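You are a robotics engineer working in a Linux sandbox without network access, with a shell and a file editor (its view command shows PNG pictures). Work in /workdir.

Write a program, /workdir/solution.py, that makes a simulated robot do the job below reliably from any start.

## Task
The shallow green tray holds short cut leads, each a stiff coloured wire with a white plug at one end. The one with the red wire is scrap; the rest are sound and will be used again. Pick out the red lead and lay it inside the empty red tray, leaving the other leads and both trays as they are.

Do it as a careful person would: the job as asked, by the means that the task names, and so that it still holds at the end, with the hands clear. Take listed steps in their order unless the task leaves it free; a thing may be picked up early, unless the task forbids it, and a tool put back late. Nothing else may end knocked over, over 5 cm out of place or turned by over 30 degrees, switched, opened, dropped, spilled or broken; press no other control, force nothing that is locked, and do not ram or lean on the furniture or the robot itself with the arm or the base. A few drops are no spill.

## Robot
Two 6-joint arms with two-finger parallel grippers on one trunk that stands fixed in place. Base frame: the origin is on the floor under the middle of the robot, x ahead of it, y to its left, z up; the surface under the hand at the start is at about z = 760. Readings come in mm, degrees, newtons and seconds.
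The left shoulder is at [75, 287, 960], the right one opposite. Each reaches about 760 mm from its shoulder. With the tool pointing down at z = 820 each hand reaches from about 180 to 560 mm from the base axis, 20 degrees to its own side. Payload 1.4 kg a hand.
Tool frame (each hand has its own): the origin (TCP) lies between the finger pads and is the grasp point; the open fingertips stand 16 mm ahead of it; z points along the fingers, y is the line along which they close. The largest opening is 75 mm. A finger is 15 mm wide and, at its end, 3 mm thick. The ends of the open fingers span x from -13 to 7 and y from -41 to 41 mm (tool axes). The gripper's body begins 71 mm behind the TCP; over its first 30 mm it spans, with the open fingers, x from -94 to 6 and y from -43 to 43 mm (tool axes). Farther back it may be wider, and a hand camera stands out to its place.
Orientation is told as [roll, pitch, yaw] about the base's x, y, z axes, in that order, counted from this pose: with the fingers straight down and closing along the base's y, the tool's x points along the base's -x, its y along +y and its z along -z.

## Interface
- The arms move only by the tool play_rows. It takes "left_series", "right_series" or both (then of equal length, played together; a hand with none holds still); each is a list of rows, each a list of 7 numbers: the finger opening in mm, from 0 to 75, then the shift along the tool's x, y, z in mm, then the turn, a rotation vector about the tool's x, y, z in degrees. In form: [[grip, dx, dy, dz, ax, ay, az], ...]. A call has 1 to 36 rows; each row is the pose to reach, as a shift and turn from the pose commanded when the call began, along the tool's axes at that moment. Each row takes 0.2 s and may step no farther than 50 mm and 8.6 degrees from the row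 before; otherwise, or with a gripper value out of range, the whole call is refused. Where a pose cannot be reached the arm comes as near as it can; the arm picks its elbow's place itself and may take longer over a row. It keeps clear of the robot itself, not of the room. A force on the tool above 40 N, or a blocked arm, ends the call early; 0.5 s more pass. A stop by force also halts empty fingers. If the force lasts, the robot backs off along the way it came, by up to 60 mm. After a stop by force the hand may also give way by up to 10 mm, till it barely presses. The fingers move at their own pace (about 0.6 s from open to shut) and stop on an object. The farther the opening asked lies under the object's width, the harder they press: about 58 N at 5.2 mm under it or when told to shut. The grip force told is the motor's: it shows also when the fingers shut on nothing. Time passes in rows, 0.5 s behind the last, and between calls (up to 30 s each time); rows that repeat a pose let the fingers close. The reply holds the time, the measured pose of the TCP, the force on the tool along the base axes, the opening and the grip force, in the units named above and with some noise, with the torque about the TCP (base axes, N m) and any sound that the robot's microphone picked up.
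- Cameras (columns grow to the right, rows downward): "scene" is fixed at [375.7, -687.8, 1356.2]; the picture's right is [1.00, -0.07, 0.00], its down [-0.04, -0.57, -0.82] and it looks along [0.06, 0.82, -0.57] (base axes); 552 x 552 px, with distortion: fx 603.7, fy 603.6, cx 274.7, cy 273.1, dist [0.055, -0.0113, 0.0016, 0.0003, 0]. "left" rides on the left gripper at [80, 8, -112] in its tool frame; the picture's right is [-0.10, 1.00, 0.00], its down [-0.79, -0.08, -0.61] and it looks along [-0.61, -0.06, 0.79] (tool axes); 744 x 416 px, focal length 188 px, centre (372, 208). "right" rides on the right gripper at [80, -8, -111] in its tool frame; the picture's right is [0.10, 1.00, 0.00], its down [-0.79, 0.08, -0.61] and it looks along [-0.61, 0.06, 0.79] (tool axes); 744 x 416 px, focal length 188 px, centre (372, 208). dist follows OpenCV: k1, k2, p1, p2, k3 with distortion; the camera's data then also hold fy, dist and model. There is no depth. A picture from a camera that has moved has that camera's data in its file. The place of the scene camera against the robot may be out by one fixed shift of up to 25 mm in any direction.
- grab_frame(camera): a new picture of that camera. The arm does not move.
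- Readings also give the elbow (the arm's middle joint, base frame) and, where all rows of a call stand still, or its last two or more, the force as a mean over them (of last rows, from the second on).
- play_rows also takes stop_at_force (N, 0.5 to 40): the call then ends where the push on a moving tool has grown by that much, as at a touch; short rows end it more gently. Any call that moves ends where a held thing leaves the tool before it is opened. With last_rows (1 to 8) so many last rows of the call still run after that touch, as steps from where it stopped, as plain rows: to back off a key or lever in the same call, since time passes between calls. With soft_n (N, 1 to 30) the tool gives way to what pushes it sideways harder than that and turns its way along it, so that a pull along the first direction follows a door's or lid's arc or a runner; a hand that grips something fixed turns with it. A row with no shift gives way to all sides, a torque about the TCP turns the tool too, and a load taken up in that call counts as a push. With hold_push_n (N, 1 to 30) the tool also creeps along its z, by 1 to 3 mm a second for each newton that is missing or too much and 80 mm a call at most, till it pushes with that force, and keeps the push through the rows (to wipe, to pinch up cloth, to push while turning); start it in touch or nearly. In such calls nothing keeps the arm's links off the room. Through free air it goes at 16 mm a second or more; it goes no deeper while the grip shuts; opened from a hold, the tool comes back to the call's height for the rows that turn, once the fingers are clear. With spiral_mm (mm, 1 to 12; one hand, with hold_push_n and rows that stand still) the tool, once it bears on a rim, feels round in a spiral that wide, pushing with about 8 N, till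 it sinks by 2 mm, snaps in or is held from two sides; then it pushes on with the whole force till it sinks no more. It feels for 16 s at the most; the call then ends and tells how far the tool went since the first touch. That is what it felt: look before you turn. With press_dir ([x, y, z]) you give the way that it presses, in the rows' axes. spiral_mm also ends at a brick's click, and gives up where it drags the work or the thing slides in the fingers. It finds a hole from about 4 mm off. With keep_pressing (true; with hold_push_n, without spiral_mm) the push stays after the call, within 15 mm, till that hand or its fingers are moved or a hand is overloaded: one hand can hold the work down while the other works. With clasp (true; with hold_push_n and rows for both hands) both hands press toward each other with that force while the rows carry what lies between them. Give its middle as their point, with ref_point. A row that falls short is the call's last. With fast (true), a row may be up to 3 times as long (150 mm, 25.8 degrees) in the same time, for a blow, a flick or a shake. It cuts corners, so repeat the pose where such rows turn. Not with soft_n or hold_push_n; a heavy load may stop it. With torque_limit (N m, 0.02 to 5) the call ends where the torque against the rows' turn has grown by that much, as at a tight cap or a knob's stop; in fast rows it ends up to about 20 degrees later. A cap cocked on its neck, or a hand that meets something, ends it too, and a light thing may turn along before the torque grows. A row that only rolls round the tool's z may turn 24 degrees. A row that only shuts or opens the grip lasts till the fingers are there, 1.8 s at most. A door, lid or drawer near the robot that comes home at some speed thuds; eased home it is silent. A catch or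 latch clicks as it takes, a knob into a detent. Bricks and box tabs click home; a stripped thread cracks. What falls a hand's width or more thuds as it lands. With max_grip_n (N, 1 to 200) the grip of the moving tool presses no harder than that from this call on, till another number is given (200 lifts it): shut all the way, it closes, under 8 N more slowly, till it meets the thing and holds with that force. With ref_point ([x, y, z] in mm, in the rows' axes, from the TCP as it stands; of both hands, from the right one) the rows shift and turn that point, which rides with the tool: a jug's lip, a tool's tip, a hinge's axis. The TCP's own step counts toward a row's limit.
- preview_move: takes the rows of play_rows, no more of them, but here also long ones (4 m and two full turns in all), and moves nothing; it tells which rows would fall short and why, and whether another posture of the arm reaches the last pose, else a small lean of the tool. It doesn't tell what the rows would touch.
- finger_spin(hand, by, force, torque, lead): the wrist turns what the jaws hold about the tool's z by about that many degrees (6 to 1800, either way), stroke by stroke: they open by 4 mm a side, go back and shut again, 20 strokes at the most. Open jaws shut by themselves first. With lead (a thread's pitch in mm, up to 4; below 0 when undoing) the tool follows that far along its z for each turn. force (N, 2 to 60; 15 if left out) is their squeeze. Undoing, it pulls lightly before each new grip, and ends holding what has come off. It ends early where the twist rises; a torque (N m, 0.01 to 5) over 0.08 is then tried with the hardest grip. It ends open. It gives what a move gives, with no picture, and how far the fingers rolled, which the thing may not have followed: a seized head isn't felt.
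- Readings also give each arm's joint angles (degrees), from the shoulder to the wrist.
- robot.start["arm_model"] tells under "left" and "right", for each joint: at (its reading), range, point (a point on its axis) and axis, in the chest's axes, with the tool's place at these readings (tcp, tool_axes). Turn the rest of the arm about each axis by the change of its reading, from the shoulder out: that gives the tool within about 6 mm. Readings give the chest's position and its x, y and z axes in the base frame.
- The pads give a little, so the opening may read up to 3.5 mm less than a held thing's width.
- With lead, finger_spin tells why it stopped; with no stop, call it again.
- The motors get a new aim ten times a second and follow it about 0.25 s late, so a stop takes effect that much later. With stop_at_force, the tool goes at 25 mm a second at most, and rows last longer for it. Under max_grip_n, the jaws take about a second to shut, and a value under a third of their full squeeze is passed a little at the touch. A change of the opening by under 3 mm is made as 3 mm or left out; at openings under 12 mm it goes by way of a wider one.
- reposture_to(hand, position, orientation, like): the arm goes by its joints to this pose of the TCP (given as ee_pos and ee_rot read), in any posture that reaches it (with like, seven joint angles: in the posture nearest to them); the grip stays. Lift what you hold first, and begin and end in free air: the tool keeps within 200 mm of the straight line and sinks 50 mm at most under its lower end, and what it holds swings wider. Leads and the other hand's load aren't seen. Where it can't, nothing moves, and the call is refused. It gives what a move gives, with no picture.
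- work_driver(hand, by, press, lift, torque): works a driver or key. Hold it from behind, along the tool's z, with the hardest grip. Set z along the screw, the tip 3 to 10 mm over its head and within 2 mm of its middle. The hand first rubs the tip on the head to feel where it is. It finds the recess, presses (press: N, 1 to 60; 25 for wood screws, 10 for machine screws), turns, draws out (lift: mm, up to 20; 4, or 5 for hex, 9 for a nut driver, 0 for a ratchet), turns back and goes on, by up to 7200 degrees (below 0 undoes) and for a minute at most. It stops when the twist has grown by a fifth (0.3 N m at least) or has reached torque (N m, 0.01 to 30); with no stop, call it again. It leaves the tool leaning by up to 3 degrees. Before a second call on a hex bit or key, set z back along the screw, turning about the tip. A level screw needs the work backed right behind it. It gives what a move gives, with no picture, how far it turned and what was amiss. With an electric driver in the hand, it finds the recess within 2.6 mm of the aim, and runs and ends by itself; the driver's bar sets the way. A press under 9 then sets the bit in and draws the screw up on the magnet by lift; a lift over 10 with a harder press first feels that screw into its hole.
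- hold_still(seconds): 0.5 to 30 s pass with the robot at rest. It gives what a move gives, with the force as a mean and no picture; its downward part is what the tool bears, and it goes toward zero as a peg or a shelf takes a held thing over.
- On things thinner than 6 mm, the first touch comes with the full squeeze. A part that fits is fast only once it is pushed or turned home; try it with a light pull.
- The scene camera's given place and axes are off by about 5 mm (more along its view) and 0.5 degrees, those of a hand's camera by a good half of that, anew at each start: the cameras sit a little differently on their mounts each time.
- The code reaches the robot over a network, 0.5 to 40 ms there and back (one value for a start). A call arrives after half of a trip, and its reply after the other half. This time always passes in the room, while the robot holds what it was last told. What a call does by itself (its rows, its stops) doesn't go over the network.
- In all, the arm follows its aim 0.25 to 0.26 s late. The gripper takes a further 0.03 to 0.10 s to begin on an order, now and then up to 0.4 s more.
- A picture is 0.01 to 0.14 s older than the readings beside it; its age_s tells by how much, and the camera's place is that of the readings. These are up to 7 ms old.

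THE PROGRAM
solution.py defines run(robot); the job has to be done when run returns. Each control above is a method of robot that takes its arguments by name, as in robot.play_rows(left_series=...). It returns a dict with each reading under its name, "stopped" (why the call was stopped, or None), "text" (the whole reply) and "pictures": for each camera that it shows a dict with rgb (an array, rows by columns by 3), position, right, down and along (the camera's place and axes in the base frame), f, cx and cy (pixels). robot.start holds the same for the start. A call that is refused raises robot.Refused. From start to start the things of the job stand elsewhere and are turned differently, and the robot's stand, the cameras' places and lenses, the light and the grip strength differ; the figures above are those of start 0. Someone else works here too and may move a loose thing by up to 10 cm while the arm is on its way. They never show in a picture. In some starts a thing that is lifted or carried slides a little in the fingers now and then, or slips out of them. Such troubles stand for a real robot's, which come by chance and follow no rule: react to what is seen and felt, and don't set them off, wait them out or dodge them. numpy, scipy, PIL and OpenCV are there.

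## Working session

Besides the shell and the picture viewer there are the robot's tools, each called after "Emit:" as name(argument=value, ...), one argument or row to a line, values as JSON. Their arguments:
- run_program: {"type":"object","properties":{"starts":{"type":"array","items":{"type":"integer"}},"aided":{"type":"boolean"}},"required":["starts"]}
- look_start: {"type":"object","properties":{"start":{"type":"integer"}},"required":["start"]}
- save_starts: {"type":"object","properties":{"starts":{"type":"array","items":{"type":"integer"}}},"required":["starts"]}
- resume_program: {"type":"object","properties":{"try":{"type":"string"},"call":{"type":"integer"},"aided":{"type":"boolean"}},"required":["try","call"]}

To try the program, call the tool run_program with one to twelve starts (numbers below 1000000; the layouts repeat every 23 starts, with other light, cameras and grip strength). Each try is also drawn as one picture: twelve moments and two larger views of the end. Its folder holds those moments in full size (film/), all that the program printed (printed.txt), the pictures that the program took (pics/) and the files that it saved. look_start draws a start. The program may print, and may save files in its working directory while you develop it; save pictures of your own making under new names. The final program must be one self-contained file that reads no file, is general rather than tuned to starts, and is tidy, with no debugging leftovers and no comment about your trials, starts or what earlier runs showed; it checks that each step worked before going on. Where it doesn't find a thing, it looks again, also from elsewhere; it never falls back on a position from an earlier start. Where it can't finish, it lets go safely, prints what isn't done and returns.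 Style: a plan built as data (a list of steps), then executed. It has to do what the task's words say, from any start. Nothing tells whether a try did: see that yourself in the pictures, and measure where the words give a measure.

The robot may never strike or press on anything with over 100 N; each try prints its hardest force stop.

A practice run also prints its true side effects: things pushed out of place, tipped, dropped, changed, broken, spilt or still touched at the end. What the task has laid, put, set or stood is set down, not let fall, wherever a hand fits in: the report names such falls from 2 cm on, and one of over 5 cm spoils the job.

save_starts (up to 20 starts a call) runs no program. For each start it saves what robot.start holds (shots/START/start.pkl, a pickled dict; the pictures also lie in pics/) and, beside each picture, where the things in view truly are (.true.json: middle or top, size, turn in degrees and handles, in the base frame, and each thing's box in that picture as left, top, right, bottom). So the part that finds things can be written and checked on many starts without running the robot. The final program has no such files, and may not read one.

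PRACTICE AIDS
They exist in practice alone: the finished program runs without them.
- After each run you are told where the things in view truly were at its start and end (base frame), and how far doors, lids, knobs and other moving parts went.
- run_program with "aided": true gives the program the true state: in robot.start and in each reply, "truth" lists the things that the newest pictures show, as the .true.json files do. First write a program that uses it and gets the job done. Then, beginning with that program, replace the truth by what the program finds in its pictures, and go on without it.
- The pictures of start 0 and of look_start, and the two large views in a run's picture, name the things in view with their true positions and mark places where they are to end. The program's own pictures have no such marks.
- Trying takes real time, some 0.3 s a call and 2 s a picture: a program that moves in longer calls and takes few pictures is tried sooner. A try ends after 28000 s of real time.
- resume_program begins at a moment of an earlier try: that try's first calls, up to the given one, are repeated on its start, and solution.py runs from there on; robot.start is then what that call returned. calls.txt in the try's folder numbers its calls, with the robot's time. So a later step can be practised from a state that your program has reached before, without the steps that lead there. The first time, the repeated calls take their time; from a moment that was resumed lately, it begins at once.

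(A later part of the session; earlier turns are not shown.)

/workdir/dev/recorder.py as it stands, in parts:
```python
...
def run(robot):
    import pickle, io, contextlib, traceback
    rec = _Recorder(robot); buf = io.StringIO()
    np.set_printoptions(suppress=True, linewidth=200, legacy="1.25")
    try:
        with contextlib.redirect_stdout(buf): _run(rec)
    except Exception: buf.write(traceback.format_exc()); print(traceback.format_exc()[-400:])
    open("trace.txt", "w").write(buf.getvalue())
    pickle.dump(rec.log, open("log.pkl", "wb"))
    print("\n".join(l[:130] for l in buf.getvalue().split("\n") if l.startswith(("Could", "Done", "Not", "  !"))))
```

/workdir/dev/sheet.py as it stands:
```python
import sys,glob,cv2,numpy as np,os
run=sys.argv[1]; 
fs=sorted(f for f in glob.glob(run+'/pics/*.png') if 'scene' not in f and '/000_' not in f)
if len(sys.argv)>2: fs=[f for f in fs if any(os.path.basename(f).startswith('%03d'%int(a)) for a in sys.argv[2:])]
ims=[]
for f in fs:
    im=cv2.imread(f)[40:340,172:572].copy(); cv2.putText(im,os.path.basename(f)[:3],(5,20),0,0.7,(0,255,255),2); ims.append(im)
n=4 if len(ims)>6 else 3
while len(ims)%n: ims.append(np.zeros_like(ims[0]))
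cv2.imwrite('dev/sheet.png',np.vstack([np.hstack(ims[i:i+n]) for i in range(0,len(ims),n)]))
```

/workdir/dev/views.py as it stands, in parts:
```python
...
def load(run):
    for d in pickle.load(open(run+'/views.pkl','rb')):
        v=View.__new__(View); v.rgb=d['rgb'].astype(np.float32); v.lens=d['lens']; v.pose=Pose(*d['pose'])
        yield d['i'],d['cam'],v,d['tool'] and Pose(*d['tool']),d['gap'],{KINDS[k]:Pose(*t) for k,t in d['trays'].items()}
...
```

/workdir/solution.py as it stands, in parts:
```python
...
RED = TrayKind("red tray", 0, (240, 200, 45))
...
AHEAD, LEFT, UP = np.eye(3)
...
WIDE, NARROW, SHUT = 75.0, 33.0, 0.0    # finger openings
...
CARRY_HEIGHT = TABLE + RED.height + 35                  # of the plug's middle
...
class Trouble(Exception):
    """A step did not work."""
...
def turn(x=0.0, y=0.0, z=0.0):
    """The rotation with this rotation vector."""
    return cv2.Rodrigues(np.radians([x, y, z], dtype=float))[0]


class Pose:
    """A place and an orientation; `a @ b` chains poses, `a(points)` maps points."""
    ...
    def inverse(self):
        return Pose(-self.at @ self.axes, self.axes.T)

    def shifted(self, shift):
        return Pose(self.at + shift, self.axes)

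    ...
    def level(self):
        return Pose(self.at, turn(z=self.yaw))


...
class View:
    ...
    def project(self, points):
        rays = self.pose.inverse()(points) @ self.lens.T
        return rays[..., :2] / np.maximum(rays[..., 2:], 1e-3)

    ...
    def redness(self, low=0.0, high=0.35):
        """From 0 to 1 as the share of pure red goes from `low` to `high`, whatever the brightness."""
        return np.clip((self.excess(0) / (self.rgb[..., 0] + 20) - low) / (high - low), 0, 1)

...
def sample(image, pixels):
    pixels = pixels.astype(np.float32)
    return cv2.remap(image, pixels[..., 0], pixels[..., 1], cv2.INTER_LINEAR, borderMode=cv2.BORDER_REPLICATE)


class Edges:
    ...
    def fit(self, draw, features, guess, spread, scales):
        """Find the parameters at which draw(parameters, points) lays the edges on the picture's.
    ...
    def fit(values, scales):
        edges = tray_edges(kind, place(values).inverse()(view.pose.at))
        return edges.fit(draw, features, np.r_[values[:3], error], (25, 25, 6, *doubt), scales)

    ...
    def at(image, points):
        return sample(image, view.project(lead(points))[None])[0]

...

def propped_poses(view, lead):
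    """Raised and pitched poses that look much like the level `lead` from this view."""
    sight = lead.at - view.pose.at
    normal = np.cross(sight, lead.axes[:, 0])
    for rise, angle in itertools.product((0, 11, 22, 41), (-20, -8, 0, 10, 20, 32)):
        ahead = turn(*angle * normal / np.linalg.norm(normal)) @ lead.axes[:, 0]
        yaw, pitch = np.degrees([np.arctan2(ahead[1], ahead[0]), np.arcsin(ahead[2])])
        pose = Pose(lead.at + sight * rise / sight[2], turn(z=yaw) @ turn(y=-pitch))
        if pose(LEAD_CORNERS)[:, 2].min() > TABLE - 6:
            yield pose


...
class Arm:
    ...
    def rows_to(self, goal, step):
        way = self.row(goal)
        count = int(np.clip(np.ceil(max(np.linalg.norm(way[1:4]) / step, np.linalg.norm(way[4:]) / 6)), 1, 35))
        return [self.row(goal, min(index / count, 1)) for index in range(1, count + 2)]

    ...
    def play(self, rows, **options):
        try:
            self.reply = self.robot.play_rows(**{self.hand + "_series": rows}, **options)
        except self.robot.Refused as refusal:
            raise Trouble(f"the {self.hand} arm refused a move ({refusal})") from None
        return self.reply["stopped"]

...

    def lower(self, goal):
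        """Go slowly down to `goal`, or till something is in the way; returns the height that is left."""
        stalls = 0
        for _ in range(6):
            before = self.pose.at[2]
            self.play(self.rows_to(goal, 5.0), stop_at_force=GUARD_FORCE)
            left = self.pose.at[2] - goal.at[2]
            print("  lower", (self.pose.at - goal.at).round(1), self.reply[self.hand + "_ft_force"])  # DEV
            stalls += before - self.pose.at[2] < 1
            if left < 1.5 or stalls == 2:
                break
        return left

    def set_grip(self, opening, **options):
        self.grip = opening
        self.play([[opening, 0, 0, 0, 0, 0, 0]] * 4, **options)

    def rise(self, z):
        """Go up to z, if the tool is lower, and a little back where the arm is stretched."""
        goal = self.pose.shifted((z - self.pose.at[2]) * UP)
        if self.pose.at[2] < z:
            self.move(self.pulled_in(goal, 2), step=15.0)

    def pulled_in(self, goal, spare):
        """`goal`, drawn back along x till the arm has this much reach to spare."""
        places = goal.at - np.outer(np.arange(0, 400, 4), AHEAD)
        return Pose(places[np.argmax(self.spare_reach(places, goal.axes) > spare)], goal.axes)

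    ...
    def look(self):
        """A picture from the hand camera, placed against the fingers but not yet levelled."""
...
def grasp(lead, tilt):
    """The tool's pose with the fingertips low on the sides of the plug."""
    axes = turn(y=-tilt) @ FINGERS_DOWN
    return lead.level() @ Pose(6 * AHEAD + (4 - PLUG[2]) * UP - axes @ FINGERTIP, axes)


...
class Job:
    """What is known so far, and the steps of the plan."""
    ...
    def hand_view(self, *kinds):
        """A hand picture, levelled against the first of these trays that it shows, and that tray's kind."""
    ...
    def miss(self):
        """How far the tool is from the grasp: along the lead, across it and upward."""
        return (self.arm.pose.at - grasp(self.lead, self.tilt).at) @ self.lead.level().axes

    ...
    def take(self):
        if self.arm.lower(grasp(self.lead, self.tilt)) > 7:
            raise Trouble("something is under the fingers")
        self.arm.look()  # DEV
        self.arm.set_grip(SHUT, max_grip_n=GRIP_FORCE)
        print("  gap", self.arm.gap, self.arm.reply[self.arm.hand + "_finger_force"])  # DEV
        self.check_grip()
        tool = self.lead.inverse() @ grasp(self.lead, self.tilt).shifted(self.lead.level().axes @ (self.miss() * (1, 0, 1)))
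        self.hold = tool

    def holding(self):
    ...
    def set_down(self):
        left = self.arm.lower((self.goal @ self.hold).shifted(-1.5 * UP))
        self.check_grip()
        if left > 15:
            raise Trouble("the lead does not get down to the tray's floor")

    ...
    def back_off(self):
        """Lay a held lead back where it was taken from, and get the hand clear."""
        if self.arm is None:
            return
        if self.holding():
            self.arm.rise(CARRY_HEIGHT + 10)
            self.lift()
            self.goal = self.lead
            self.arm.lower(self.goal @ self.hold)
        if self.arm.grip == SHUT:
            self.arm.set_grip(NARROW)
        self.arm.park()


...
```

```bash
cd /workdir && cp main.py dev/main_v2.py && python3 - <<'E'
s=open('main.py').read()
def rep(a,b):
    global s
    assert s.count(a)==1,(a,s.count(a))
    s=s.replace(a,b)
rep('''def propped_poses(view, lead):''','''def wire_is_red(view, lead):
    """Whether red shows just ahead of the plug; this works from too near for a fit."""
    ahead = [[(x, y, 0) for x in range(35, 85, 5)] for y in range(-8, 9)]
    return sample(view.redness(0.2, 0.4), view.project(lead(ahead))).max() > 0.3


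def propped_poses(view, lead):''')
rep('''    def lower(self, goal):
        """Go slowly down to `goal`, or till something is in the way; returns the height that is left."""''','''    def lower(self, goal, within):
        """Go slowly down to `goal`, or till something is in the way; returns the height that is left."""''')
rep("if left < 1.5 or stalls == 2:","if left < within or stalls == 2:")
rep('''        if self.arm.lower(grasp(self.lead, self.tilt)) > 7:
            raise Trouble("something is under the fingers")
        self.arm.look()  # DEV
''','''        if self.arm.lower(grasp(self.lead, self.tilt), within=1.5) > 7:
            raise Trouble("something is under the fingers")
        if not wire_is_red(self.hand_view()[0], self.lead):
            raise Trouble("no red wire is between the fingers")
''')
rep('''        tool = self.lead.inverse() @ grasp(self.lead, self.tilt).shifted(self.lead.level().axes @ (self.miss() * (1, 0, 1)))
        self.hold = tool
''','''        off_aim = self.lead.level().axes @ (self.miss() * (1, 0, 1))    # the fingers centre the plug sideways
        self.hold = self.lead.inverse() @ grasp(self.lead, self.tilt).shifted(off_aim)
''')
rep("self.arm.lower((self.goal @ self.hold).shifted(-1.5 * UP))","self.arm.lower((self.goal @ self.hold).shifted(-3 * UP), within=6.0)")
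rep('''            self.goal = self.lead
            self.arm.lower(self.goal @ self.hold)
''','''            self.arm.lower(self.lead @ self.hold, within=3.0)
''')
open('main.py','w').write(s)
E
cat > dev/faults.py <<'E'


# ---- practice-only fault injection, chosen by dev/faults.json (inlined below)
import os, re
_START = int((re.findall(r"start(\d+)", os.getcwd()) or [-1])[-1])
_FAULT = _FAULTS.get(str(_START), {})
_fired = set()
def _once(key):
    if key in _FAULT and key not in _fired:
        _fired.add(key); print("  ! fault", key, _FAULT[key]); return True
def _drop(job, share, goal, step):
    arm = job.arm
    rows = arm.rows_to(goal, step); n = max(1, int(round(share * len(rows))))
    rows = [list(r) for r in rows[:n + 2]]
    while len(rows) < n + 2: rows.append(list(rows[-1]))
    for r in rows[n - 1:]: r[0] = 28
    arm.play(rows); arm.set_grip(SHUT)
    raise Trouble("dropped on purpose")
_carry_to = Job.carry_to
def _faulty_carry_to(job, lead, **options):
    job._n = getattr(job, "_n", 0) + 1
    if "drop" in _FAULT and job._n == _FAULT["drop"][0] and _once("drop"):
        _drop(job, _FAULT["drop"][1], job.arm.pulled_in(lead @ job.hold, 0), options.get("step", 20))
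    return _carry_to(job, lead, **options)
Job.carry_to = _faulty_carry_to
def _wrap(step):
    def wrapped(job):
        name = step.__name__
        if _once("lead@" + name): job.lead = job.lead.shifted((*_FAULT["lead@" + name], 0))
        if _once("red@" + name): job.trays[RED] = job.trays[RED].shifted((*_FAULT["red@" + name], 0))
        if _once("fail@" + name): raise Trouble("failed on purpose")
        if _once("put@" + name):
            dx, dy, dz, yaw, pitch, roll = _FAULT["put@" + name]
            lead = Pose(job.lead.at + (dx, dy, dz), turn(z=yaw) @ turn(y=-pitch) @ turn(x=roll))
            _carry_to(job, Pose((*lead.at[:2], max(CARRY_HEIGHT, lead.at[2])), lead.axes), step=20.0)
            job.arm.lower(lead @ job.hold, within=4); job.arm.set_grip(28); job.arm.rise(CARRY_HEIGHT + 30); job.arm.set_grip(SHUT)
            raise Trouble("put down on purpose")
        step(job)
        if job.done and _once("redo"): job.done = False
    return wrapped
PLAN = [(name, _wrap(step)) for name, step in PLAN]
E
cat > dev/build.sh <<'E'
cd /workdir
if [ "$1" = final ]; then grep -v '# DEV$' main.py > solution.py
elif [ "$1" = faults ]; then (cat main.py; echo "_FAULTS = $(cat dev/faults.json)"; cat dev/faults.py dev/recorder.py) > solution.py
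else cat main.py dev/recorder.py > solution.py; fi
python3 -c "import solution"
E
cat > dev/faults.json <<'E'
{"61": {"drop": [1, 0.9]},
 "63": {"drop": [2, 0.25]},
 "64": {"drop": [2, 0.5]},
 "65": {"drop": [2, 0.7]},
 "66": {"drop": [3, 1.0], "redo": 1},
 "67": {"lead@line_up": [10, 90], "red@carry": [-60, 80]},
 "68": {"fail@set_down": 1}}
E
sed -i 's/^    rec = _Recorder(robot); buf = io.StringIO()/    rec = _Recorder(robot); buf = io.StringIO(); buf.write(__import__("os").getcwd() + "\\n")/' dev/recorder.py; sh dev/build.sh faults; head -3 runs/009_start59/calls.txt
```

```text
1 0.0 s grab_frame
2 5.1 s play_rows
3 7.2 s play_rows
```

Emit:
run_program(
  starts=[61],
)

```text
start 61: the program ran to its end; ended at 79 s after 44 calls; force stops 0; side effects: none; picture: runs/010_start61/film.png
truly, at the start (base frame, mm): stiff lead middle [450.0, 120.0, 772.0], turned 0.0 degrees; red reject tray top [706.0, 128.0, 764.0], turned -176.0 degrees; stiff lead middle [455.0, 207.0, 772.0], turned 0.0 degrees; stiff lead middle [445.0, 184.0, 772.0], turned 0.0 degrees; crimped lead middle [450.0, 160.0, 772.0], turned 0.0 degrees; stiff lead middle [450.0, 33.0, 772.0], turned 0.0 degrees; gearbox casting middle [456.0, 394.0, 809.0], turned 87.0 degrees; stiff lead middle [458.0, 56.0, 772.0], turned 0.0 degrees; crimped lead tray middle [450.0, 120.0, 770.0], turned 0.0 degrees; crimped lead middle [450.0, 80.0, 772.0], turned 0.0 degrees; gearbox casting middle [457.0, 479.0, 809.0], turned 93.0 degrees; gearbox casting middle [546.0, 391.0, 809.0], turned 84.0 degrees; gearbox casting middle [544.0, 478.0, 809.0], turned 85.0 degrees; tray middle [500.0, 520.0, 782.0], turned 90.0 degrees; gearbox casting middle [455.0, 563.0, 809.0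], turned 86.0 degrees; gearbox casting middle [546.0, 562.0, 809.0], turned 90.0 degrees
truly, at the end (base frame, mm): stiff lead middle [712.0, 147.0, 772.0], turned -1.0 degrees; red reject tray top [706.0, 128.0, 764.0], turned -176.0 degrees; gearbox casting middle [456.0, 394.0, 809.0], turned 87.0 degrees; stiff lead middle [455.0, 207.0, 772.0], turned 0.0 degrees; gearbox casting middle [457.0, 479.0, 809.0], turned 93.0 degrees; stiff lead middle [445.0, 184.0, 772.0], turned 0.0 degrees; crimped lead middle [450.0, 160.0, 772.0], turned 0.0 degrees; gearbox casting middle [546.0, 391.0, 809.0], turned 84.0 degrees; gearbox casting middle [455.0, 563.0, 809.0], turned 86.0 degrees; gearbox casting middle [544.0, 478.0, 809.0], turned 85.0 degrees; crimped lead tray middle [450.0, 120.0, 770.0], turned 0.0 degrees; tray middle [500.0, 520.0, 782.0], turned 90.0 degrees; crimped lead middle [450.0, 80.0, 772.0], turned 0.0 degrees; stiff lead middle [458.0, 56.0, 772.0], turned 0.0 degrees; gearbox casting middle [546.0, 562.0, 809.0], turned 90.0 degrees; stiff lead middle [450.0, 33.0, 772.0], turned 0.0 degrees
  ! fault drop [1, 0.9]
Could not lift the lead out: dropped on purpose.
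Done: the red lead lies in the red tray.
```

Emit:
run_program(
  starts=[63,64,65,66,67,68],
)

```text
start 63: the program ran to its end; ended at 93 s after 55 calls; force stops 0; side effects: none; picture: runs/011_start63/film.png
truly, at the start (base frame, mm): stiff lead middle [450.0, 196.0, 772.0], turned 0.0 degrees; red reject tray top [711.0, 212.0, 764.0], turned -77.0 degrees; stiff lead middle [445.0, 260.0, 772.0], turned 0.0 degrees; crimped lead middle [450.0, 236.0, 772.0], turned 0.0 degrees; stiff lead middle [455.0, 283.0, 772.0], turned 0.0 degrees; stiff lead middle [450.0, 109.0, 772.0], turned 0.0 degrees; crimped lead middle [450.0, 156.0, 772.0], turned 0.0 degrees; crimped lead tray middle [450.0, 196.0, 770.0], turned 0.0 degrees; stiff lead middle [458.0, 132.0, 772.0], turned 0.0 degrees; gearbox casting middle [456.0, 470.0, 809.0], turned 87.0 degrees; gearbox casting middle [546.0, 467.0, 809.0], turned 84.0 degrees; gearbox casting middle [457.0, 555.0, 809.0], turned 93.0 degrees; gearbox casting middle [544.0, 554.0, 809.0], turned 85.0 degrees; tray middle [500.0, 596.0, 782.0], turned 90.0 degrees; gearbox casting middle [455.0, 639.0, 809.0], turned 86.0 degrees; red reject tray middle [711.0, 212.0, 782.0], turned -77.0 degrees
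truly, at the end (base frame, mm): stiff lead middle [700.0, 215.0, 772.0], turned -68.0 degrees; red reject tray top [711.0, 212.0, 764.0], turned -77.0 degrees; stiff lead middle [445.0, 260.0, 772.0], turned 0.0 degrees; stiff lead middle [455.0, 283.0, 772.0], turned 0.0 degrees; crimped lead middle [450.0, 236.0, 772.0], turned 0.0 degrees; gearbox casting middle [456.0, 470.0, 809.0], turned 87.0 degrees; crimped lead middle [450.0, 156.0, 772.0], turned 0.0 degrees; crimped lead tray middle [450.0, 196.0, 770.0], turned 0.0 degrees; stiff lead middle [458.0, 132.0, 772.0], turned 0.0 degrees; gearbox casting middle [457.0, 555.0, 809.0], turned 93.0 degrees; stiff lead middle [450.0, 109.0, 772.0], turned 0.0 degrees; gearbox casting middle [546.0, 467.0, 809.0], turned 84.0 degrees; gearbox casting middle [544.0, 554.0, 809.0], turned 85.0 degrees; gearbox casting middle [455.0, 639.0, 809.0], turned 86.0 degrees; tray middle [500.0, 596.0, 782.0], turned 90.0 degrees
  ! fault drop [2, 0.25]
Could not carry it over the red tray: dropped on purpose.
Done: the red lead lies in the red tray.

start 64: the program ran to its end; ended at 88 s after 50 calls; force stops 0; side effects: none; picture: runs/011_start64/film.png
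truly, at the start (base frame, mm): stiff lead middle [450.0, -102.0, 772.0], turned 0.0 degrees; red reject tray top [670.0, -102.0, 764.0], turned 90.0 degrees; stiff lead middle [450.0, -189.0, 772.0], turned 0.0 degrees; stiff lead middle [458.0, -166.0, 772.0], turned 0.0 degrees; crimped lead middle [450.0, -142.0, 772.0], turned 0.0 degrees; crimped lead tray middle [450.0, -102.0, 770.0], turned 0.0 degrees; stiff lead middle [455.0, -15.0, 772.0], turned 0.0 degrees; stiff lead middle [445.0, -38.0, 772.0], turned 0.0 degrees; crimped lead middle [450.0, -62.0, 772.0], turned 0.0 degrees; gearbox casting middle [456.0, 172.0, 809.0], turned 87.0 degrees; gearbox casting middle [457.0, 257.0, 809.0], turned 93.0 degrees; gearbox casting middle [546.0, 169.0, 809.0], turned 84.0 degrees; gearbox casting middle [544.0, 256.0, 809.0], turned 85.0 degrees; gearbox casting middle [455.0, 341.0, 809.0], turned 86.0 degrees; tray middle [500.0, 298.0, 782.0], turned 90.0 degrees; red reject tray middle [670.0, -102.0, 782.0], turned 90.0 degrees
truly, at the end (base frame, mm): stiff lead middle [685.0, -124.0, 768.0], turned 49.0 degrees; red reject tray top [670.0, -102.0, 764.0], turned 90.0 degrees; gearbox casting middle [455.0, 341.0, 809.0], turned 86.0 degrees; gearbox casting middle [457.0, 257.0, 809.0], turned 93.0 degrees; gearbox casting middle [457.0, 426.0, 809.0], turned 85.0 degrees; stiff lead middle [449.0, -194.0, 772.0], turned -5.0 degrees; gearbox casting middle [456.0, 172.0, 809.0], turned 87.0 degrees; tray middle [500.0, 298.0, 782.0], turned 90.0 degrees; stiff lead middle [456.0, -175.0, 772.0], turned -10.0 degrees; crimped lead middle [448.0, -160.0, 772.0], turned -16.0 degrees; gearbox casting middle [546.0, 340.0, 809.0], turned 90.0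 degrees; gearbox casting middle [544.0, 256.0, 809.0], turned 85.0 degrees; gearbox casting middle [545.0, 425.0, 809.0], turned 95.0 degrees; gearbox casting middle [546.0, 169.0, 809.0], turned 84.0 degrees; crimped lead tray middle [449.0, -103.0, 770.0], turned 0.0 degrees; crimped lead middle [450.0, -63.0, 772.0], turned -1.0 degrees
  ! fault drop [2, 0.5]
Could not carry it over the red tray: dropped on purpose.
Done: the red lead lies in the red tray.

start 65: the program ran to its end; ended at 116 s after 69 calls; force stops 0; side effects: none; picture: runs/011_start65/film.png
truly, at the start (base frame, mm): stiff lead middle [450.0, -23.0, 772.0], turned 0.0 degrees; red reject tray top [683.0, -54.0, 764.0], turned 0.0 degrees; stiff lead middle [455.0, 64.0, 772.0], turned 0.0 degrees; stiff lead middle [445.0, 41.0, 772.0], turned 0.0 degrees; stiff lead middle [450.0, -110.0, 772.0], turned 0.0 degrees; crimped lead middle [450.0, 17.0, 772.0], turned 0.0 degrees; gearbox casting middle [456.0, 251.0, 809.0], turned 87.0 degrees; stiff lead middle [458.0, -87.0, 772.0], turned 0.0 degrees; crimped lead middle [450.0, -63.0, 772.0], turned 0.0 degrees; crimped lead tray middle [450.0, -23.0, 770.0], turned 0.0 degrees; gearbox casting middle [457.0, 336.0, 809.0], turned 93.0 degrees; gearbox casting middle [546.0, 248.0, 809.0], turned 84.0 degrees; gearbox casting middle [544.0, 335.0, 809.0], turned 85.0 degrees; gearbox casting middle [455.0, 420.0, 809.0], turned 86.0 degrees; tray middle [500.0, 377.0, 782.0], turned 90.0 degrees; gearbox casting middle [546.0, 419.0, 809.0], turned 90.0 degrees
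truly, at the end (base frame, mm): stiff lead middle [690.0, -75.0, 771.0], turned 8.0 degrees; red reject tray top [681.0, -56.0, 764.0], turned 1.0 degrees; gearbox casting middle [457.0, 336.0, 809.0], turned 93.0 degrees; gearbox casting middle [455.0, 420.0, 809.0], turned 86.0 degrees; gearbox casting middle [456.0, 251.0, 809.0], turned 87.0 degrees; gearbox casting middle [457.0, 505.0, 809.0], turned 85.0 degrees; tray middle [500.0, 377.0, 782.0], turned 90.0 degrees; gearbox casting middle [544.0, 335.0, 809.0], turned 85.0 degrees; gearbox casting middle [546.0, 419.0, 809.0], turned 90.0 degrees; gearbox casting middle [546.0, 248.0, 809.0], turned 84.0 degrees; stiff lead middle [450.0, -110.0, 772.0], turned 0.0 degrees; stiff lead middle [458.0, -87.0, 772.0], turned 0.0 degrees; gearbox casting middle [545.0, 504.0, 809.0], turned 95.0 degrees; crimped lead middle [450.0, -66.0, 772.0], turned -3.0 degrees; stiff lead middle [455.0, 64.0, 772.0], turned 0.0 degrees; stiff lead middle [445.0, 41.0, 772.0], turned 0.0 degrees
  ! fault drop [2, 0.7]
Could not carry it over the red tray: dropped on purpose.
  ! call 33 left hand out of reach, approached as far as the arm can: row 4 (row 4: joint 4 at its end (1 is at the shoulder); sho
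Done: the red lead lies in the red tray.

start 66: the program ran to its end; ended at 99 s after 59 calls; force stops 0; side effects: none; picture: runs/011_start66/film.png
truly, at the start (base frame, mm): stiff lead middle [400.0, -16.0, 772.0], turned 0.0 degrees; red reject tray top [648.0, -59.0, 764.0], turned -97.0 degrees; stiff lead middle [405.0, 71.0, 772.0], turned 0.0 degrees; stiff lead middle [395.0, 48.0, 772.0], turned 0.0 degrees; stiff lead middle [400.0, -103.0, 772.0], turned 0.0 degrees; crimped lead middle [400.0, 24.0, 772.0], turned 0.0 degrees; stiff lead middle [408.0, -80.0, 772.0], turned 0.0 degrees; crimped lead middle [400.0, -56.0, 772.0], turned 0.0 degrees; crimped lead tray middle [400.0, -16.0, 770.0], turned 0.0 degrees; gearbox casting middle [406.0, 258.0, 809.0], turned 87.0 degrees; gearbox casting middle [496.0, 255.0, 809.0], turned 84.0 degrees; gearbox casting middle [407.0, 343.0, 809.0], turned 93.0 degrees; gearbox casting middle [494.0, 342.0, 809.0], turned 85.0 degrees; tray middle [450.0, 384.0, 782.0], turned 90.0 degrees; gearbox casting middle [405.0, 427.0, 809.0], turned 86.0 degrees; red reject tray middle [648.0, -59.0, 782.0], turned -97.0 degrees
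truly, at the end (base frame, mm): stiff lead middle [665.0, -63.0, 772.0], turned 46.0 degrees; red reject tray top [648.0, -59.0, 764.0], turned -97.0 degrees; gearbox casting middle [407.0, 343.0, 809.0], turned 93.0 degrees; gearbox casting middle [405.0, 427.0, 809.0], turned 86.0 degrees; gearbox casting middle [406.0, 258.0, 809.0], turned 87.0 degrees; tray middle [450.0, 384.0, 782.0], turned 90.0 degrees; gearbox casting middle [407.0, 512.0, 809.0], turned 85.0 degrees; gearbox casting middle [494.0, 342.0, 809.0], turned 85.0 degrees; gearbox casting middle [496.0, 426.0, 809.0], turned 90.0 degrees; gearbox casting middle [496.0, 255.0, 809.0], turned 84.0 degrees; gearbox casting middle [495.0, 511.0, 809.0], turned 95.0 degrees; stiff lead middle [400.0, -103.0, 772.0], turned 0.0 degrees; stiff lead middle [408.0, -80.0, 772.0], turned 0.0 degrees; stiff lead middle [405.0, 71.0, 772.0], turned 0.0 degrees; crimped lead middle [400.0, -56.0, 772.0], turned 0.0 degrees; stiff lead middle [395.0, 48.0, 772.0], turned 0.0 degrees
  ! fault drop [3, 1.0]
Could not carry it over the red tray: dropped on purpose.
  ! fault redo 1
Done: the red lead lies in the red tray.

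start 67: the program ran to its end; ended at 75 s after 40 calls; force stops 0; side effects: none; picture: runs/011_start67/film.png
truly, at the start (base frame, mm): stiff lead middle [400.0, -31.0, 772.0], turned 0.0 degrees; red reject tray top [667.0, -25.0, 764.0], turned 95.0 degrees; stiff lead middle [405.0, 56.0, 772.0], turned 0.0 degrees; gearbox casting middle [406.0, 243.0, 809.0], turned 87.0 degrees; stiff lead middle [395.0, 33.0, 772.0], turned 0.0 degrees; stiff lead middle [400.0, -118.0, 772.0], turned 0.0 degrees; stiff lead middle [408.0, -95.0, 772.0], turned 0.0 degrees; crimped lead middle [400.0, 9.0, 772.0], turned 0.0 degrees; crimped lead middle [400.0, -71.0, 772.0], turned 0.0 degrees; crimped lead tray middle [400.0, -31.0, 770.0], turned 0.0 degrees; gearbox casting middle [496.0, 240.0, 809.0], turned 84.0 degrees; gearbox casting middle [407.0, 328.0, 809.0], turned 93.0 degrees; gearbox casting middle [494.0, 327.0, 809.0], turned 85.0 degrees; tray middle [450.0, 369.0, 782.0], turned 90.0 degrees; gearbox casting middle [405.0, 412.0, 809.0], turned 86.0 degrees; gearbox casting middle [496.0, 411.0, 809.0], turned 90.0 degrees
truly, at the end (base frame, mm): stiff lead middle [687.0, -43.0, 772.0], turned 36.0 degrees; red reject tray top [665.0, -26.0, 764.0], turned 94.0 degrees; gearbox casting middle [407.0, 328.0, 809.0], turned 93.0 degrees; gearbox casting middle [405.0, 412.0, 809.0], turned 86.0 degrees; gearbox casting middle [406.0, 243.0, 809.0], turned 87.0 degrees; gearbox casting middle [407.0, 497.0, 809.0], turned 85.0 degrees; tray middle [450.0, 369.0, 782.0], turned 90.0 degrees; gearbox casting middle [494.0, 327.0, 809.0], turned 85.0 degrees; gearbox casting middle [496.0, 411.0, 809.0], turned 90.0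 degrees; gearbox casting middle [496.0, 240.0, 809.0], turned 84.0 degrees; stiff lead middle [400.0, -118.0, 772.0], turned 0.0 degrees; gearbox casting middle [495.0, 496.0, 809.0], turned 95.0 degrees; stiff lead middle [408.0, -95.0, 772.0], turned 0.0 degrees; crimped lead middle [400.0, -71.0, 772.0], turned 0.0 degrees; stiff lead middle [405.0, 56.0, 772.0], turned 0.0 degrees; stiff lead middle [395.0, 33.0, 772.0], turned 0.0 degrees
  ! fault lead@line_up [10, 90]
Could not line the fingers up with the plug: the red lead is not where it was seen.
  ! fault red@carry [-60, 80]
Done: the red lead lies in the red tray.

start 68: the program ran to its end; ended at 104 s after 57 calls; force stops 0; side effects: none; picture: runs/011_start68/film.png
truly, at the start (base frame, mm): stiff lead middle [400.0, -4.0, 772.0], turned 0.0 degrees; red reject tray top [654.0, -43.0, 764.0], turned -74.0 degrees; stiff lead middle [405.0, 83.0, 772.0], turned 0.0 degrees; stiff lead middle [395.0, 60.0, 772.0], turned 0.0 degrees; crimped lead middle [400.0, 36.0, 772.0], turned 0.0 degrees; stiff lead middle [400.0, -91.0, 772.0], turned 0.0 degrees; crimped lead tray middle [400.0, -4.0, 770.0], turned 0.0 degrees; stiff lead middle [408.0, -68.0, 772.0], turned 0.0 degrees; gearbox casting middle [406.0, 270.0, 809.0], turned 87.0 degrees; crimped lead middle [400.0, -44.0, 772.0], turned 0.0 degrees; gearbox casting middle [496.0, 267.0, 809.0], turned 84.0 degrees; gearbox casting middle [407.0, 355.0, 809.0], turned 93.0 degrees; gearbox casting middle [494.0, 354.0, 809.0], turned 85.0 degrees; tray middle [450.0, 396.0, 782.0], turned 90.0 degrees; gearbox casting middle [405.0, 439.0, 809.0], turned 86.0 degrees; red reject tray middle [654.0, -43.0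, 782.0], turned -74.0 degrees
truly, at the end (base frame, mm): stiff lead middle [680.0, -104.0, 772.0], turned 16.0 degrees; red reject tray top [654.0, -43.0, 764.0], turned -74.0 degrees; gearbox casting middle [407.0, 355.0, 809.0], turned 93.0 degrees; gearbox casting middle [406.0, 270.0, 809.0], turned 87.0 degrees; gearbox casting middle [405.0, 439.0, 809.0], turned 86.0 degrees; tray middle [450.0, 396.0, 782.0], turned 90.0 degrees; gearbox casting middle [494.0, 354.0, 809.0], turned 85.0 degrees; gearbox casting middle [407.0, 524.0, 809.0], turned 85.0 degrees; gearbox casting middle [496.0, 267.0, 809.0], turned 84.0 degrees; gearbox casting middle [496.0, 438.0, 809.0], turned 90.0 degrees; stiff lead middle [400.0, -91.0, 772.0], turned 0.0 degrees; gearbox casting middle [495.0, 523.0, 809.0], turned 95.0 degrees; stiff lead middle [405.0, 83.0, 772.0], turned 0.0 degrees; stiff lead middle [408.0, -68.0, 772.0], turned 0.0 degrees; stiff lead middle [395.0, 60.0, 772.0], turned 0.0 degrees; crimped lead middle [400.0, -44.0, 772.0], turned 0.0 degrees
  ! fault fail@set_down 1
Could not set it down: failed on purpose.
Done: the red lead lies in the red tray.
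```

```bash
cd /workdir && sed -n '/fault drop/,$p' runs/011_start64/trace.txt | cut -c1-190; python3 dev/sheet.py runs/011_start64
```

```text
  ! fault drop [2, 0.5]
Could not carry it over the red tray: dropped on purpose.
-- get the hand clear 29.6
-- find the red lead and the red tray 37.1
  scene red tray (array([ 677., -120.]), 90, 0.68)
  scene green tray (array([ 444., -119.]), 179, 0.46)
  scene blue tray (array([512., 278.]), 180, 0.56)
  lead quality 0.28
  seen lead (array([508., -65., 772.]), -76)
-- choose an arm and move the other aside 37.1
-- look at the lead from above 41.1
  hand green tray (array([ 450., -100.]), 0, array([-1.2, -1.1,  0.6]), 0.57)
  lead quality 0.99
  lie 0.61 0.62 -2 3
  lead [507.1 -46.9 772. ] -43.5
-- plan the grasp 44.4
  tilts [(5, -117), (10, -114), (15, -29), (20, -24), (24, -21), (28, -18), (32, -17), (36, -17), (39, -19), (42, -21)]
  choose right 32
-- line the fingers up with the plug 44.4
  hand green tray (array([450., -99.]), 0, array([-0.2, -0.5,  0.1]), 0.56)
  lead quality 0.77
  lie 0.5 0.59 -9 28
  lead [514.9 -57.5 772. ] -48.5
  miss [-14.4   3.   57.8]
  hand green tray (array([ 451., -102.]), 180, array([ 0.3, -0.6, -0. ]), 0.52)
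  lead quality 0.58
  lie 0.48 0.53 -2 24
  lead [513.2 -57.1 772. ] -48.9
  miss [-0.8  1.  29.1]
-- take the plug 53.9
  lower [2.7 1.6 6.5] [3.1, 2.5, 2.8]
  lower [2.7 1.4 5.7] [2.4, 3.9, 5.6]
  lower [2.  1.3 5. ] [4.5, 5.2, 5.9]
  gap 17.2 31.7
-- lift the lead out 62.2
-- carry it over the red tray 65.0
  placing (-18.1, array([ 637., -162.,  772.]), array([8., 0., 0.]))
  hand red tray (array([ 670., -103.]), 90, array([-2.8, -0.8,  1. ]), 0.56)
  placing (-14.6, array([ 650., -159.,  773.]), array([ 48.,   0., -10.]))
  hand red tray (array([ 670., -104.]), 90, array([-3.4, -1.1,  1.2]), 0.5)
-- set it down 70.8
  lower [ 1.4 -0.8  4.2] [-1.1, -0.3, 1.3]
-- let go 74.5
-- see that it lies in the red tray 77.7
  hand red tray (array([668., -99.]), 90, array([-4.8, -0.6,  0.4]), 0.6)
  lead quality 0.32
  lie 0.29 0.33 -6 18
  lead [ 650.7 -162.4  772. ] 51.8
-- get the hand clear 81.8
Done: the red lead lies in the red tray.
```

View /workdir/dev/sheet.png

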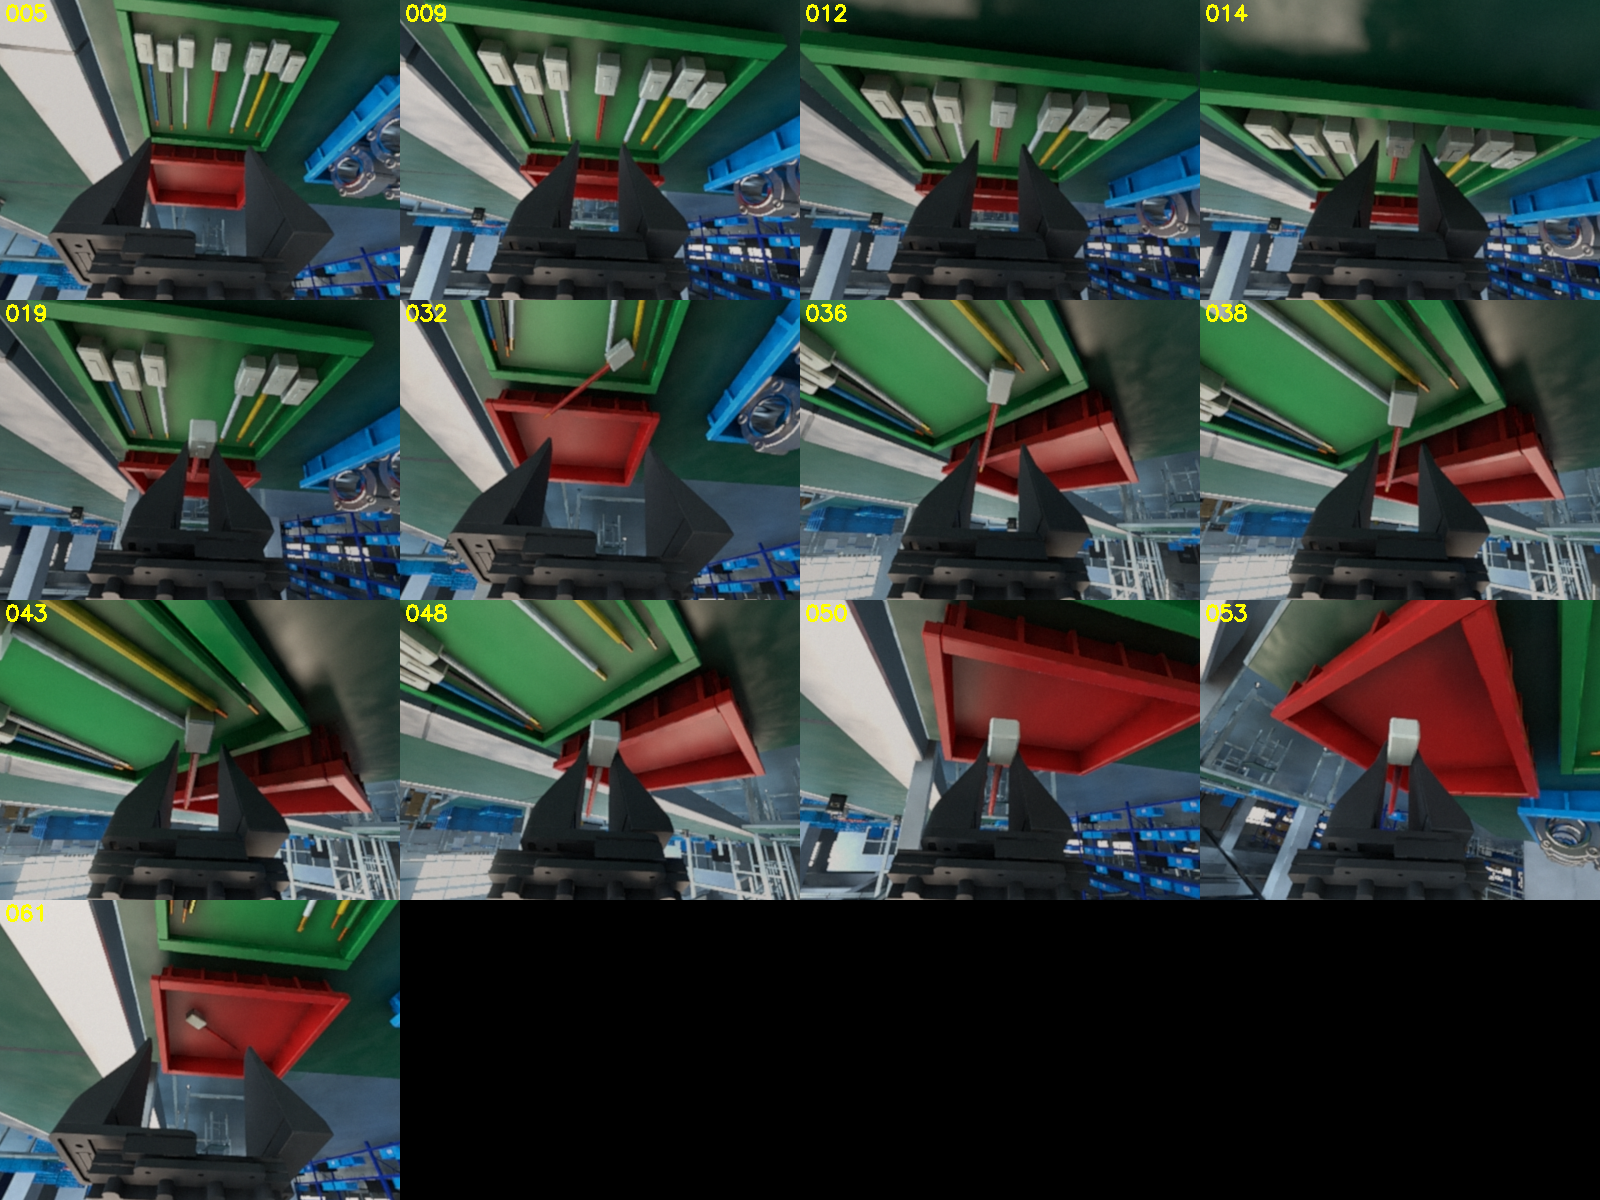

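```bash
cd /workdir && for s in 63 65; do echo "=== $s"; sed -n '/fault drop/,$p' runs/011_start$s/trace.txt | grep -v -E "scene|^--|hand (red|green)" | cut -c1-150; done; python3 dev/sheet.py runs/011_start65 $(ls runs/011_start65/pics | grep -E 'left.png|right.png' | cut -c1-3 | awk '$1>25')
```

```text
=== 63
  ! fault drop [2, 0.25]
Could not carry it over the red tray: dropped on purpose.
  lead quality 0.76
  seen lead (array([459., 276., 772.]), -55)
  lead quality 1.11
  lie 0.65 0.68 -2 4
  lead [485.1 272.2 772. ] -52.5
  tilts [(0, -42), (5, -34), (10, -31), (15, -26), (20, -21)]
  choose left 20
  lead quality 0.58
  lie 0.58 0.63 -4 7
  lead [480.3 268.9 772. ] -53.6
  miss [ 2.  10.2 62.4]
  lead quality 0.47
  lie 0.52 0.62 -8 7
  lead [481.6 266.  772. ] -53.3
  miss [-1.7  7.2 29.1]
  lead quality 0.5
  lie 0.52 0.61 -5 6
  lead [481.5 265.6 772. ] -53.4
  miss [ 0.   1.1 24.4]
  lower [ 2.7 -2.   2.6] [0.4, 0.7, 2.5]
  lower [-1.3 -1.1 -1.7] [-0.7, 0.5, 1.4]
  gap 15.5 31.7
  placing (-21.4, array([688., 260., 777.]), array([-48.,  -8.,  20.]))
  placing (-26.1, array([664., 257., 775.]), array([ -8., -12.,  -0.]))
  placing (-23.3, array([687., 260., 777.]), array([-48.,  -8.,  20.]))
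  lower [ 5.4 -1.5 17.4] [-9.6, 1.5, 0.4]
  lower [ 3.6 -1.7  1.2] [-6.5, -0.1, 1.1]
  lead quality 0.7
  lie 0.56 0.65 -3 11
  lead [683.2 263.8 769.3] -78.8
Done: the red lead lies in the red tray.
=== 65
  ! fault drop [2, 0.7]
Could not carry it over the red tray: dropped on purpose.
  lead quality 0.16
  seen lead None
  lead quality 0.16
  seen lead None
  lead quality 0.07
  seen lead None
  lead quality 0.12
  seen lead None
  ! call 33 left hand out of reach, approached as far as the arm can: row 4 (row 4: joint 4 at its end (1 is at the shoulder); short by 7.0 mm and 2.0
  lead quality 0.32
  seen lead (array([506., -41., 772.]), 13)
  lead quality 0.42
  lie 0.35 0.39 38 -9
  lead [510.5 -43.9 772. ] 5.8
  tilts [(10, -29), (15, -24), (20, -18), (24, -16), (28, -13), (32, -11), (36, -10), (39, -10), (42, -10)]
  choose right 39
  lead quality 0.68
  lie 0.55 0.56 2 3
  lead [516.  -36.7 772. ] 16.4
  miss [-6.1 -7.6 48.7]
  lead quality 0.76
  lie 0.62 0.66 1 2
  lead [526.  -33.7 772. ] 20.7
  miss [-7.4  2.9 38. ]
  lead quality 0.55
  lie 0.51 0.6 8 2
  lead [519.4 -35.7 780. ] 23.6
  miss [ 3.7 -2.5 12.7]
  lower [2.  1.5 5.2] [-2.5, -0.6, 2.3]
  lower [ 0.6  0.5 -0.1] [-2.4, -1.3, 2.2]
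  gap 15.4 34.6
  placing (-6.7, array([635., -70., 773.]), array([ 0., -4.,  0.]))
  placing (-6.4, array([635., -75., 773.]), array([ 0., -4.,  0.]))
  lower [ 2.4  0.6 10. ] [-6.5, -1.9, 3.7]
  lower [7.  2.6 9.1] [-1.1, 0.3, 7.3]
  lower [8.7 3.9 6.4] [-8.7, -2.9, 6.2]
  lower [8.2 3.8 6.5] [0.5, 0.6, 4.6]
  lead quality 0.51
  lie 0.49 0.51 -1 -3
  lead [637.4 -76.1 772. ] 12.0
Done: the red lead lies in the red tray.
```

View /workdir/dev/sheet.png

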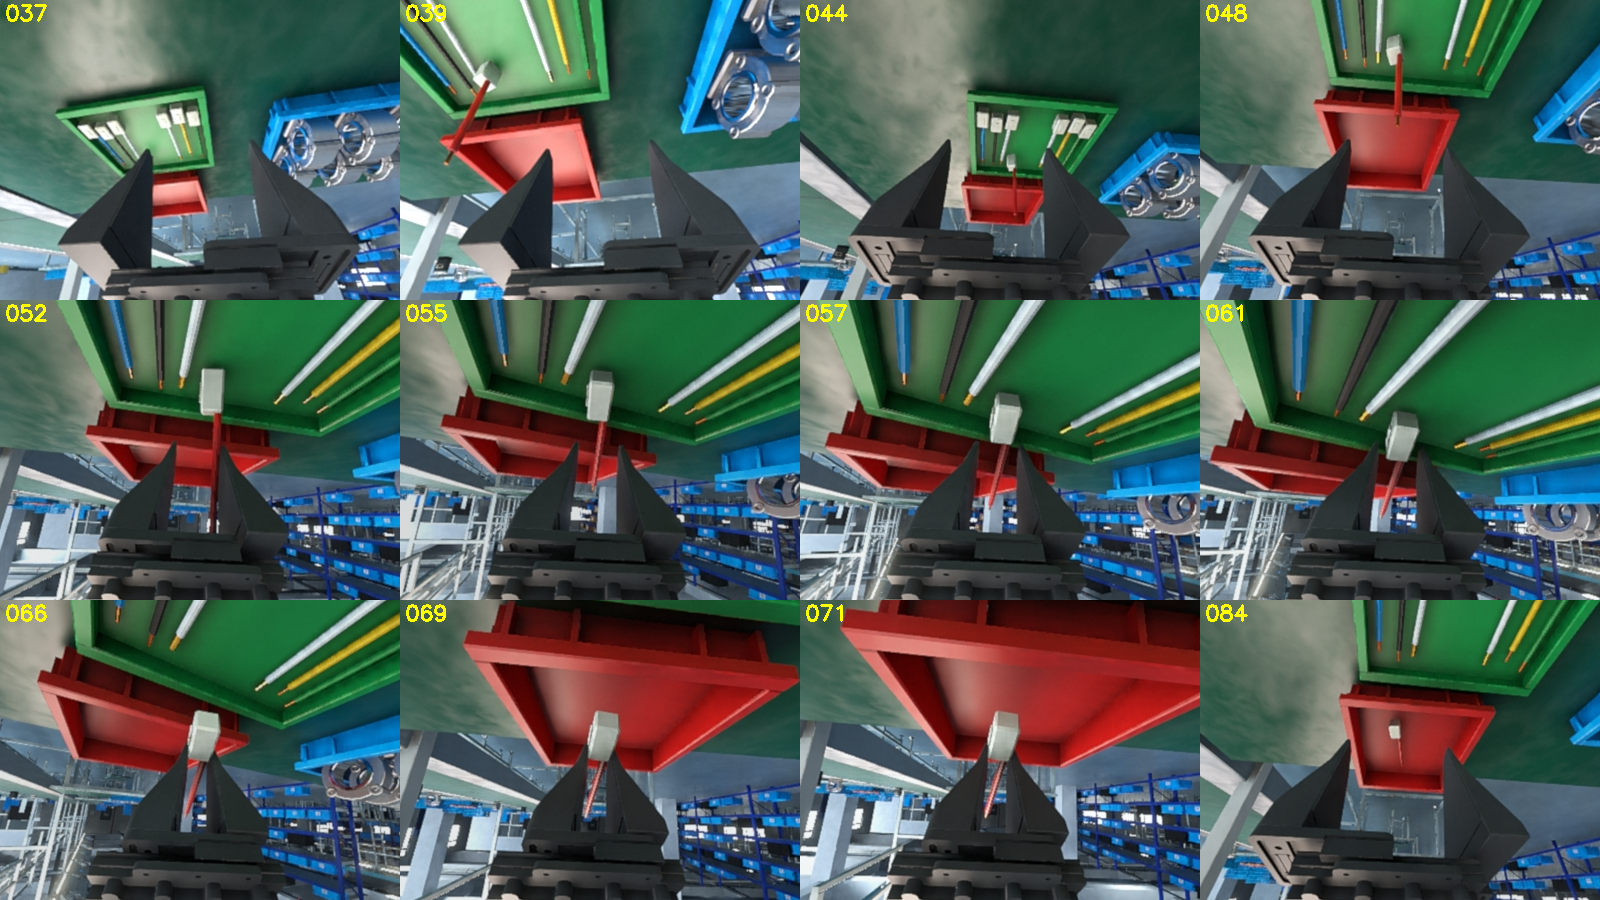

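```bash
cd /workdir && python3 - <<'E'
import json
t=json.load(open('shots/0/pics/'+[f for f in __import__('os').listdir('shots/0/pics') if 'scene' in f and 'true' in f][0]))
t=t if isinstance(t,list) else t.get('things',t)
for e in t[:3]: print(e)
E
cat dev/cache.py dev/views.py; nproc
```

```text
{'name': 'stiff lead', 'centre': [450.0, -59.0, 772.0], 'size': [140.0, 18.0, 16.0], 'yaw': 0.0, 'tilt': 0, 'foot_top_z': [764.0, 780.0], 'box': [236, 356, 336, 373]}
{'name': 'red reject tray', 'top': [670.0, -59.0, 764.0], 'size': [216.0, 176.0], 'yaw': 90.0}
{'name': 'stiff lead', 'centre': [450.0, -146.0, 772.0], 'size': [140.0, 18.0, 16.0], 'yaw': 0.0, 'tilt': 0, 'foot_top_z': [764.0, 780.0], 'box': [237, 403, 347, 417]}
import pickle,sys,glob,os; sys.path.insert(0,'.')
from main import *
# levelled views of every picture in the given runs
for run in sys.argv[1:]:
    L=pickle.load(open(run+'/log.pkl','rb'))
    class R:
        start=L[0][2]
        def grab_frame(s,camera): return s.frame
    rb=R(); arms={h:Arm(rb,h) for h in ('left','right')}; trays={}; out=[]
    for i,(n,kw,r) in enumerate(L):
        if n=='play_rows':
            for a in arms.values(): a.reply=r
        if n!='grab_frame': continue
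        rb.frame=r; cam=kw['camera']
        if cam=='scene':
            v=View(r['pictures']['scene']); e=np.zeros(3); T={}
            for k in (RED,GREEN):
                s=find_tray(v,k,v.pose.at,e,(12,.3,.3) if not T else (.1,.01,.01))
                if s: T[k],e=s.tray,s.error
            trays=dict(T); v=v.moved(levelling(e,v.pose.at)); tool=None; gap=None; ok=True
        else:
            a=arms[cam]; v=a.look(); k=GREEN if a.reading.at[0]<trays[GREEN].at[0]+20 else RED
            s=find_tray(v,k,a.reading.at,a.error,(6,3,3),trays.get(k)); ok=bool(s)
            if s: trays[k],a.error=s.tray,s.error
            v=v.moved(levelling(a.error,a.reading.at)); tool=a.pose; gap=a.gap
        out.append(dict(i=i,cam=cam,rgb=v.rgb.astype(np.uint8),lens=v.lens,pose=(v.pose.at,v.pose.axes),tool=tool and (tool.at,tool.axes),gap=gap,ok=ok,trays={k.name:(t.at,t.axes) for k,t in trays.items()}))
    pickle.dump(out,open(run+'/views.pkl','wb')); print(run,len(out),end='; ')
import pickle,sys,glob,os,json,time; sys.path.insert(0,'.')
from main import *
np.set_printoptions(suppress=True,precision=0,linewidth=200,legacy='1.25')
KINDS={k.name:k for k in (RED,GREEN,BLUE)}
def load(run):
    for d in pickle.load(open(run+'/views.pkl','rb')):
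        v=View.__new__(View); v.rgb=d['rgb'].astype(np.float32); v.lens=d['lens']; v.pose=Pose(*d['pose'])
        yield d['i'],d['cam'],v,d['tool'] and Pose(*d['tool']),d['gap'],{KINDS[k]:Pose(*t) for k,t in d['trays'].items()}
def pitch(l): return np.degrees(np.arcsin(l.axes[2,0]))
2
```

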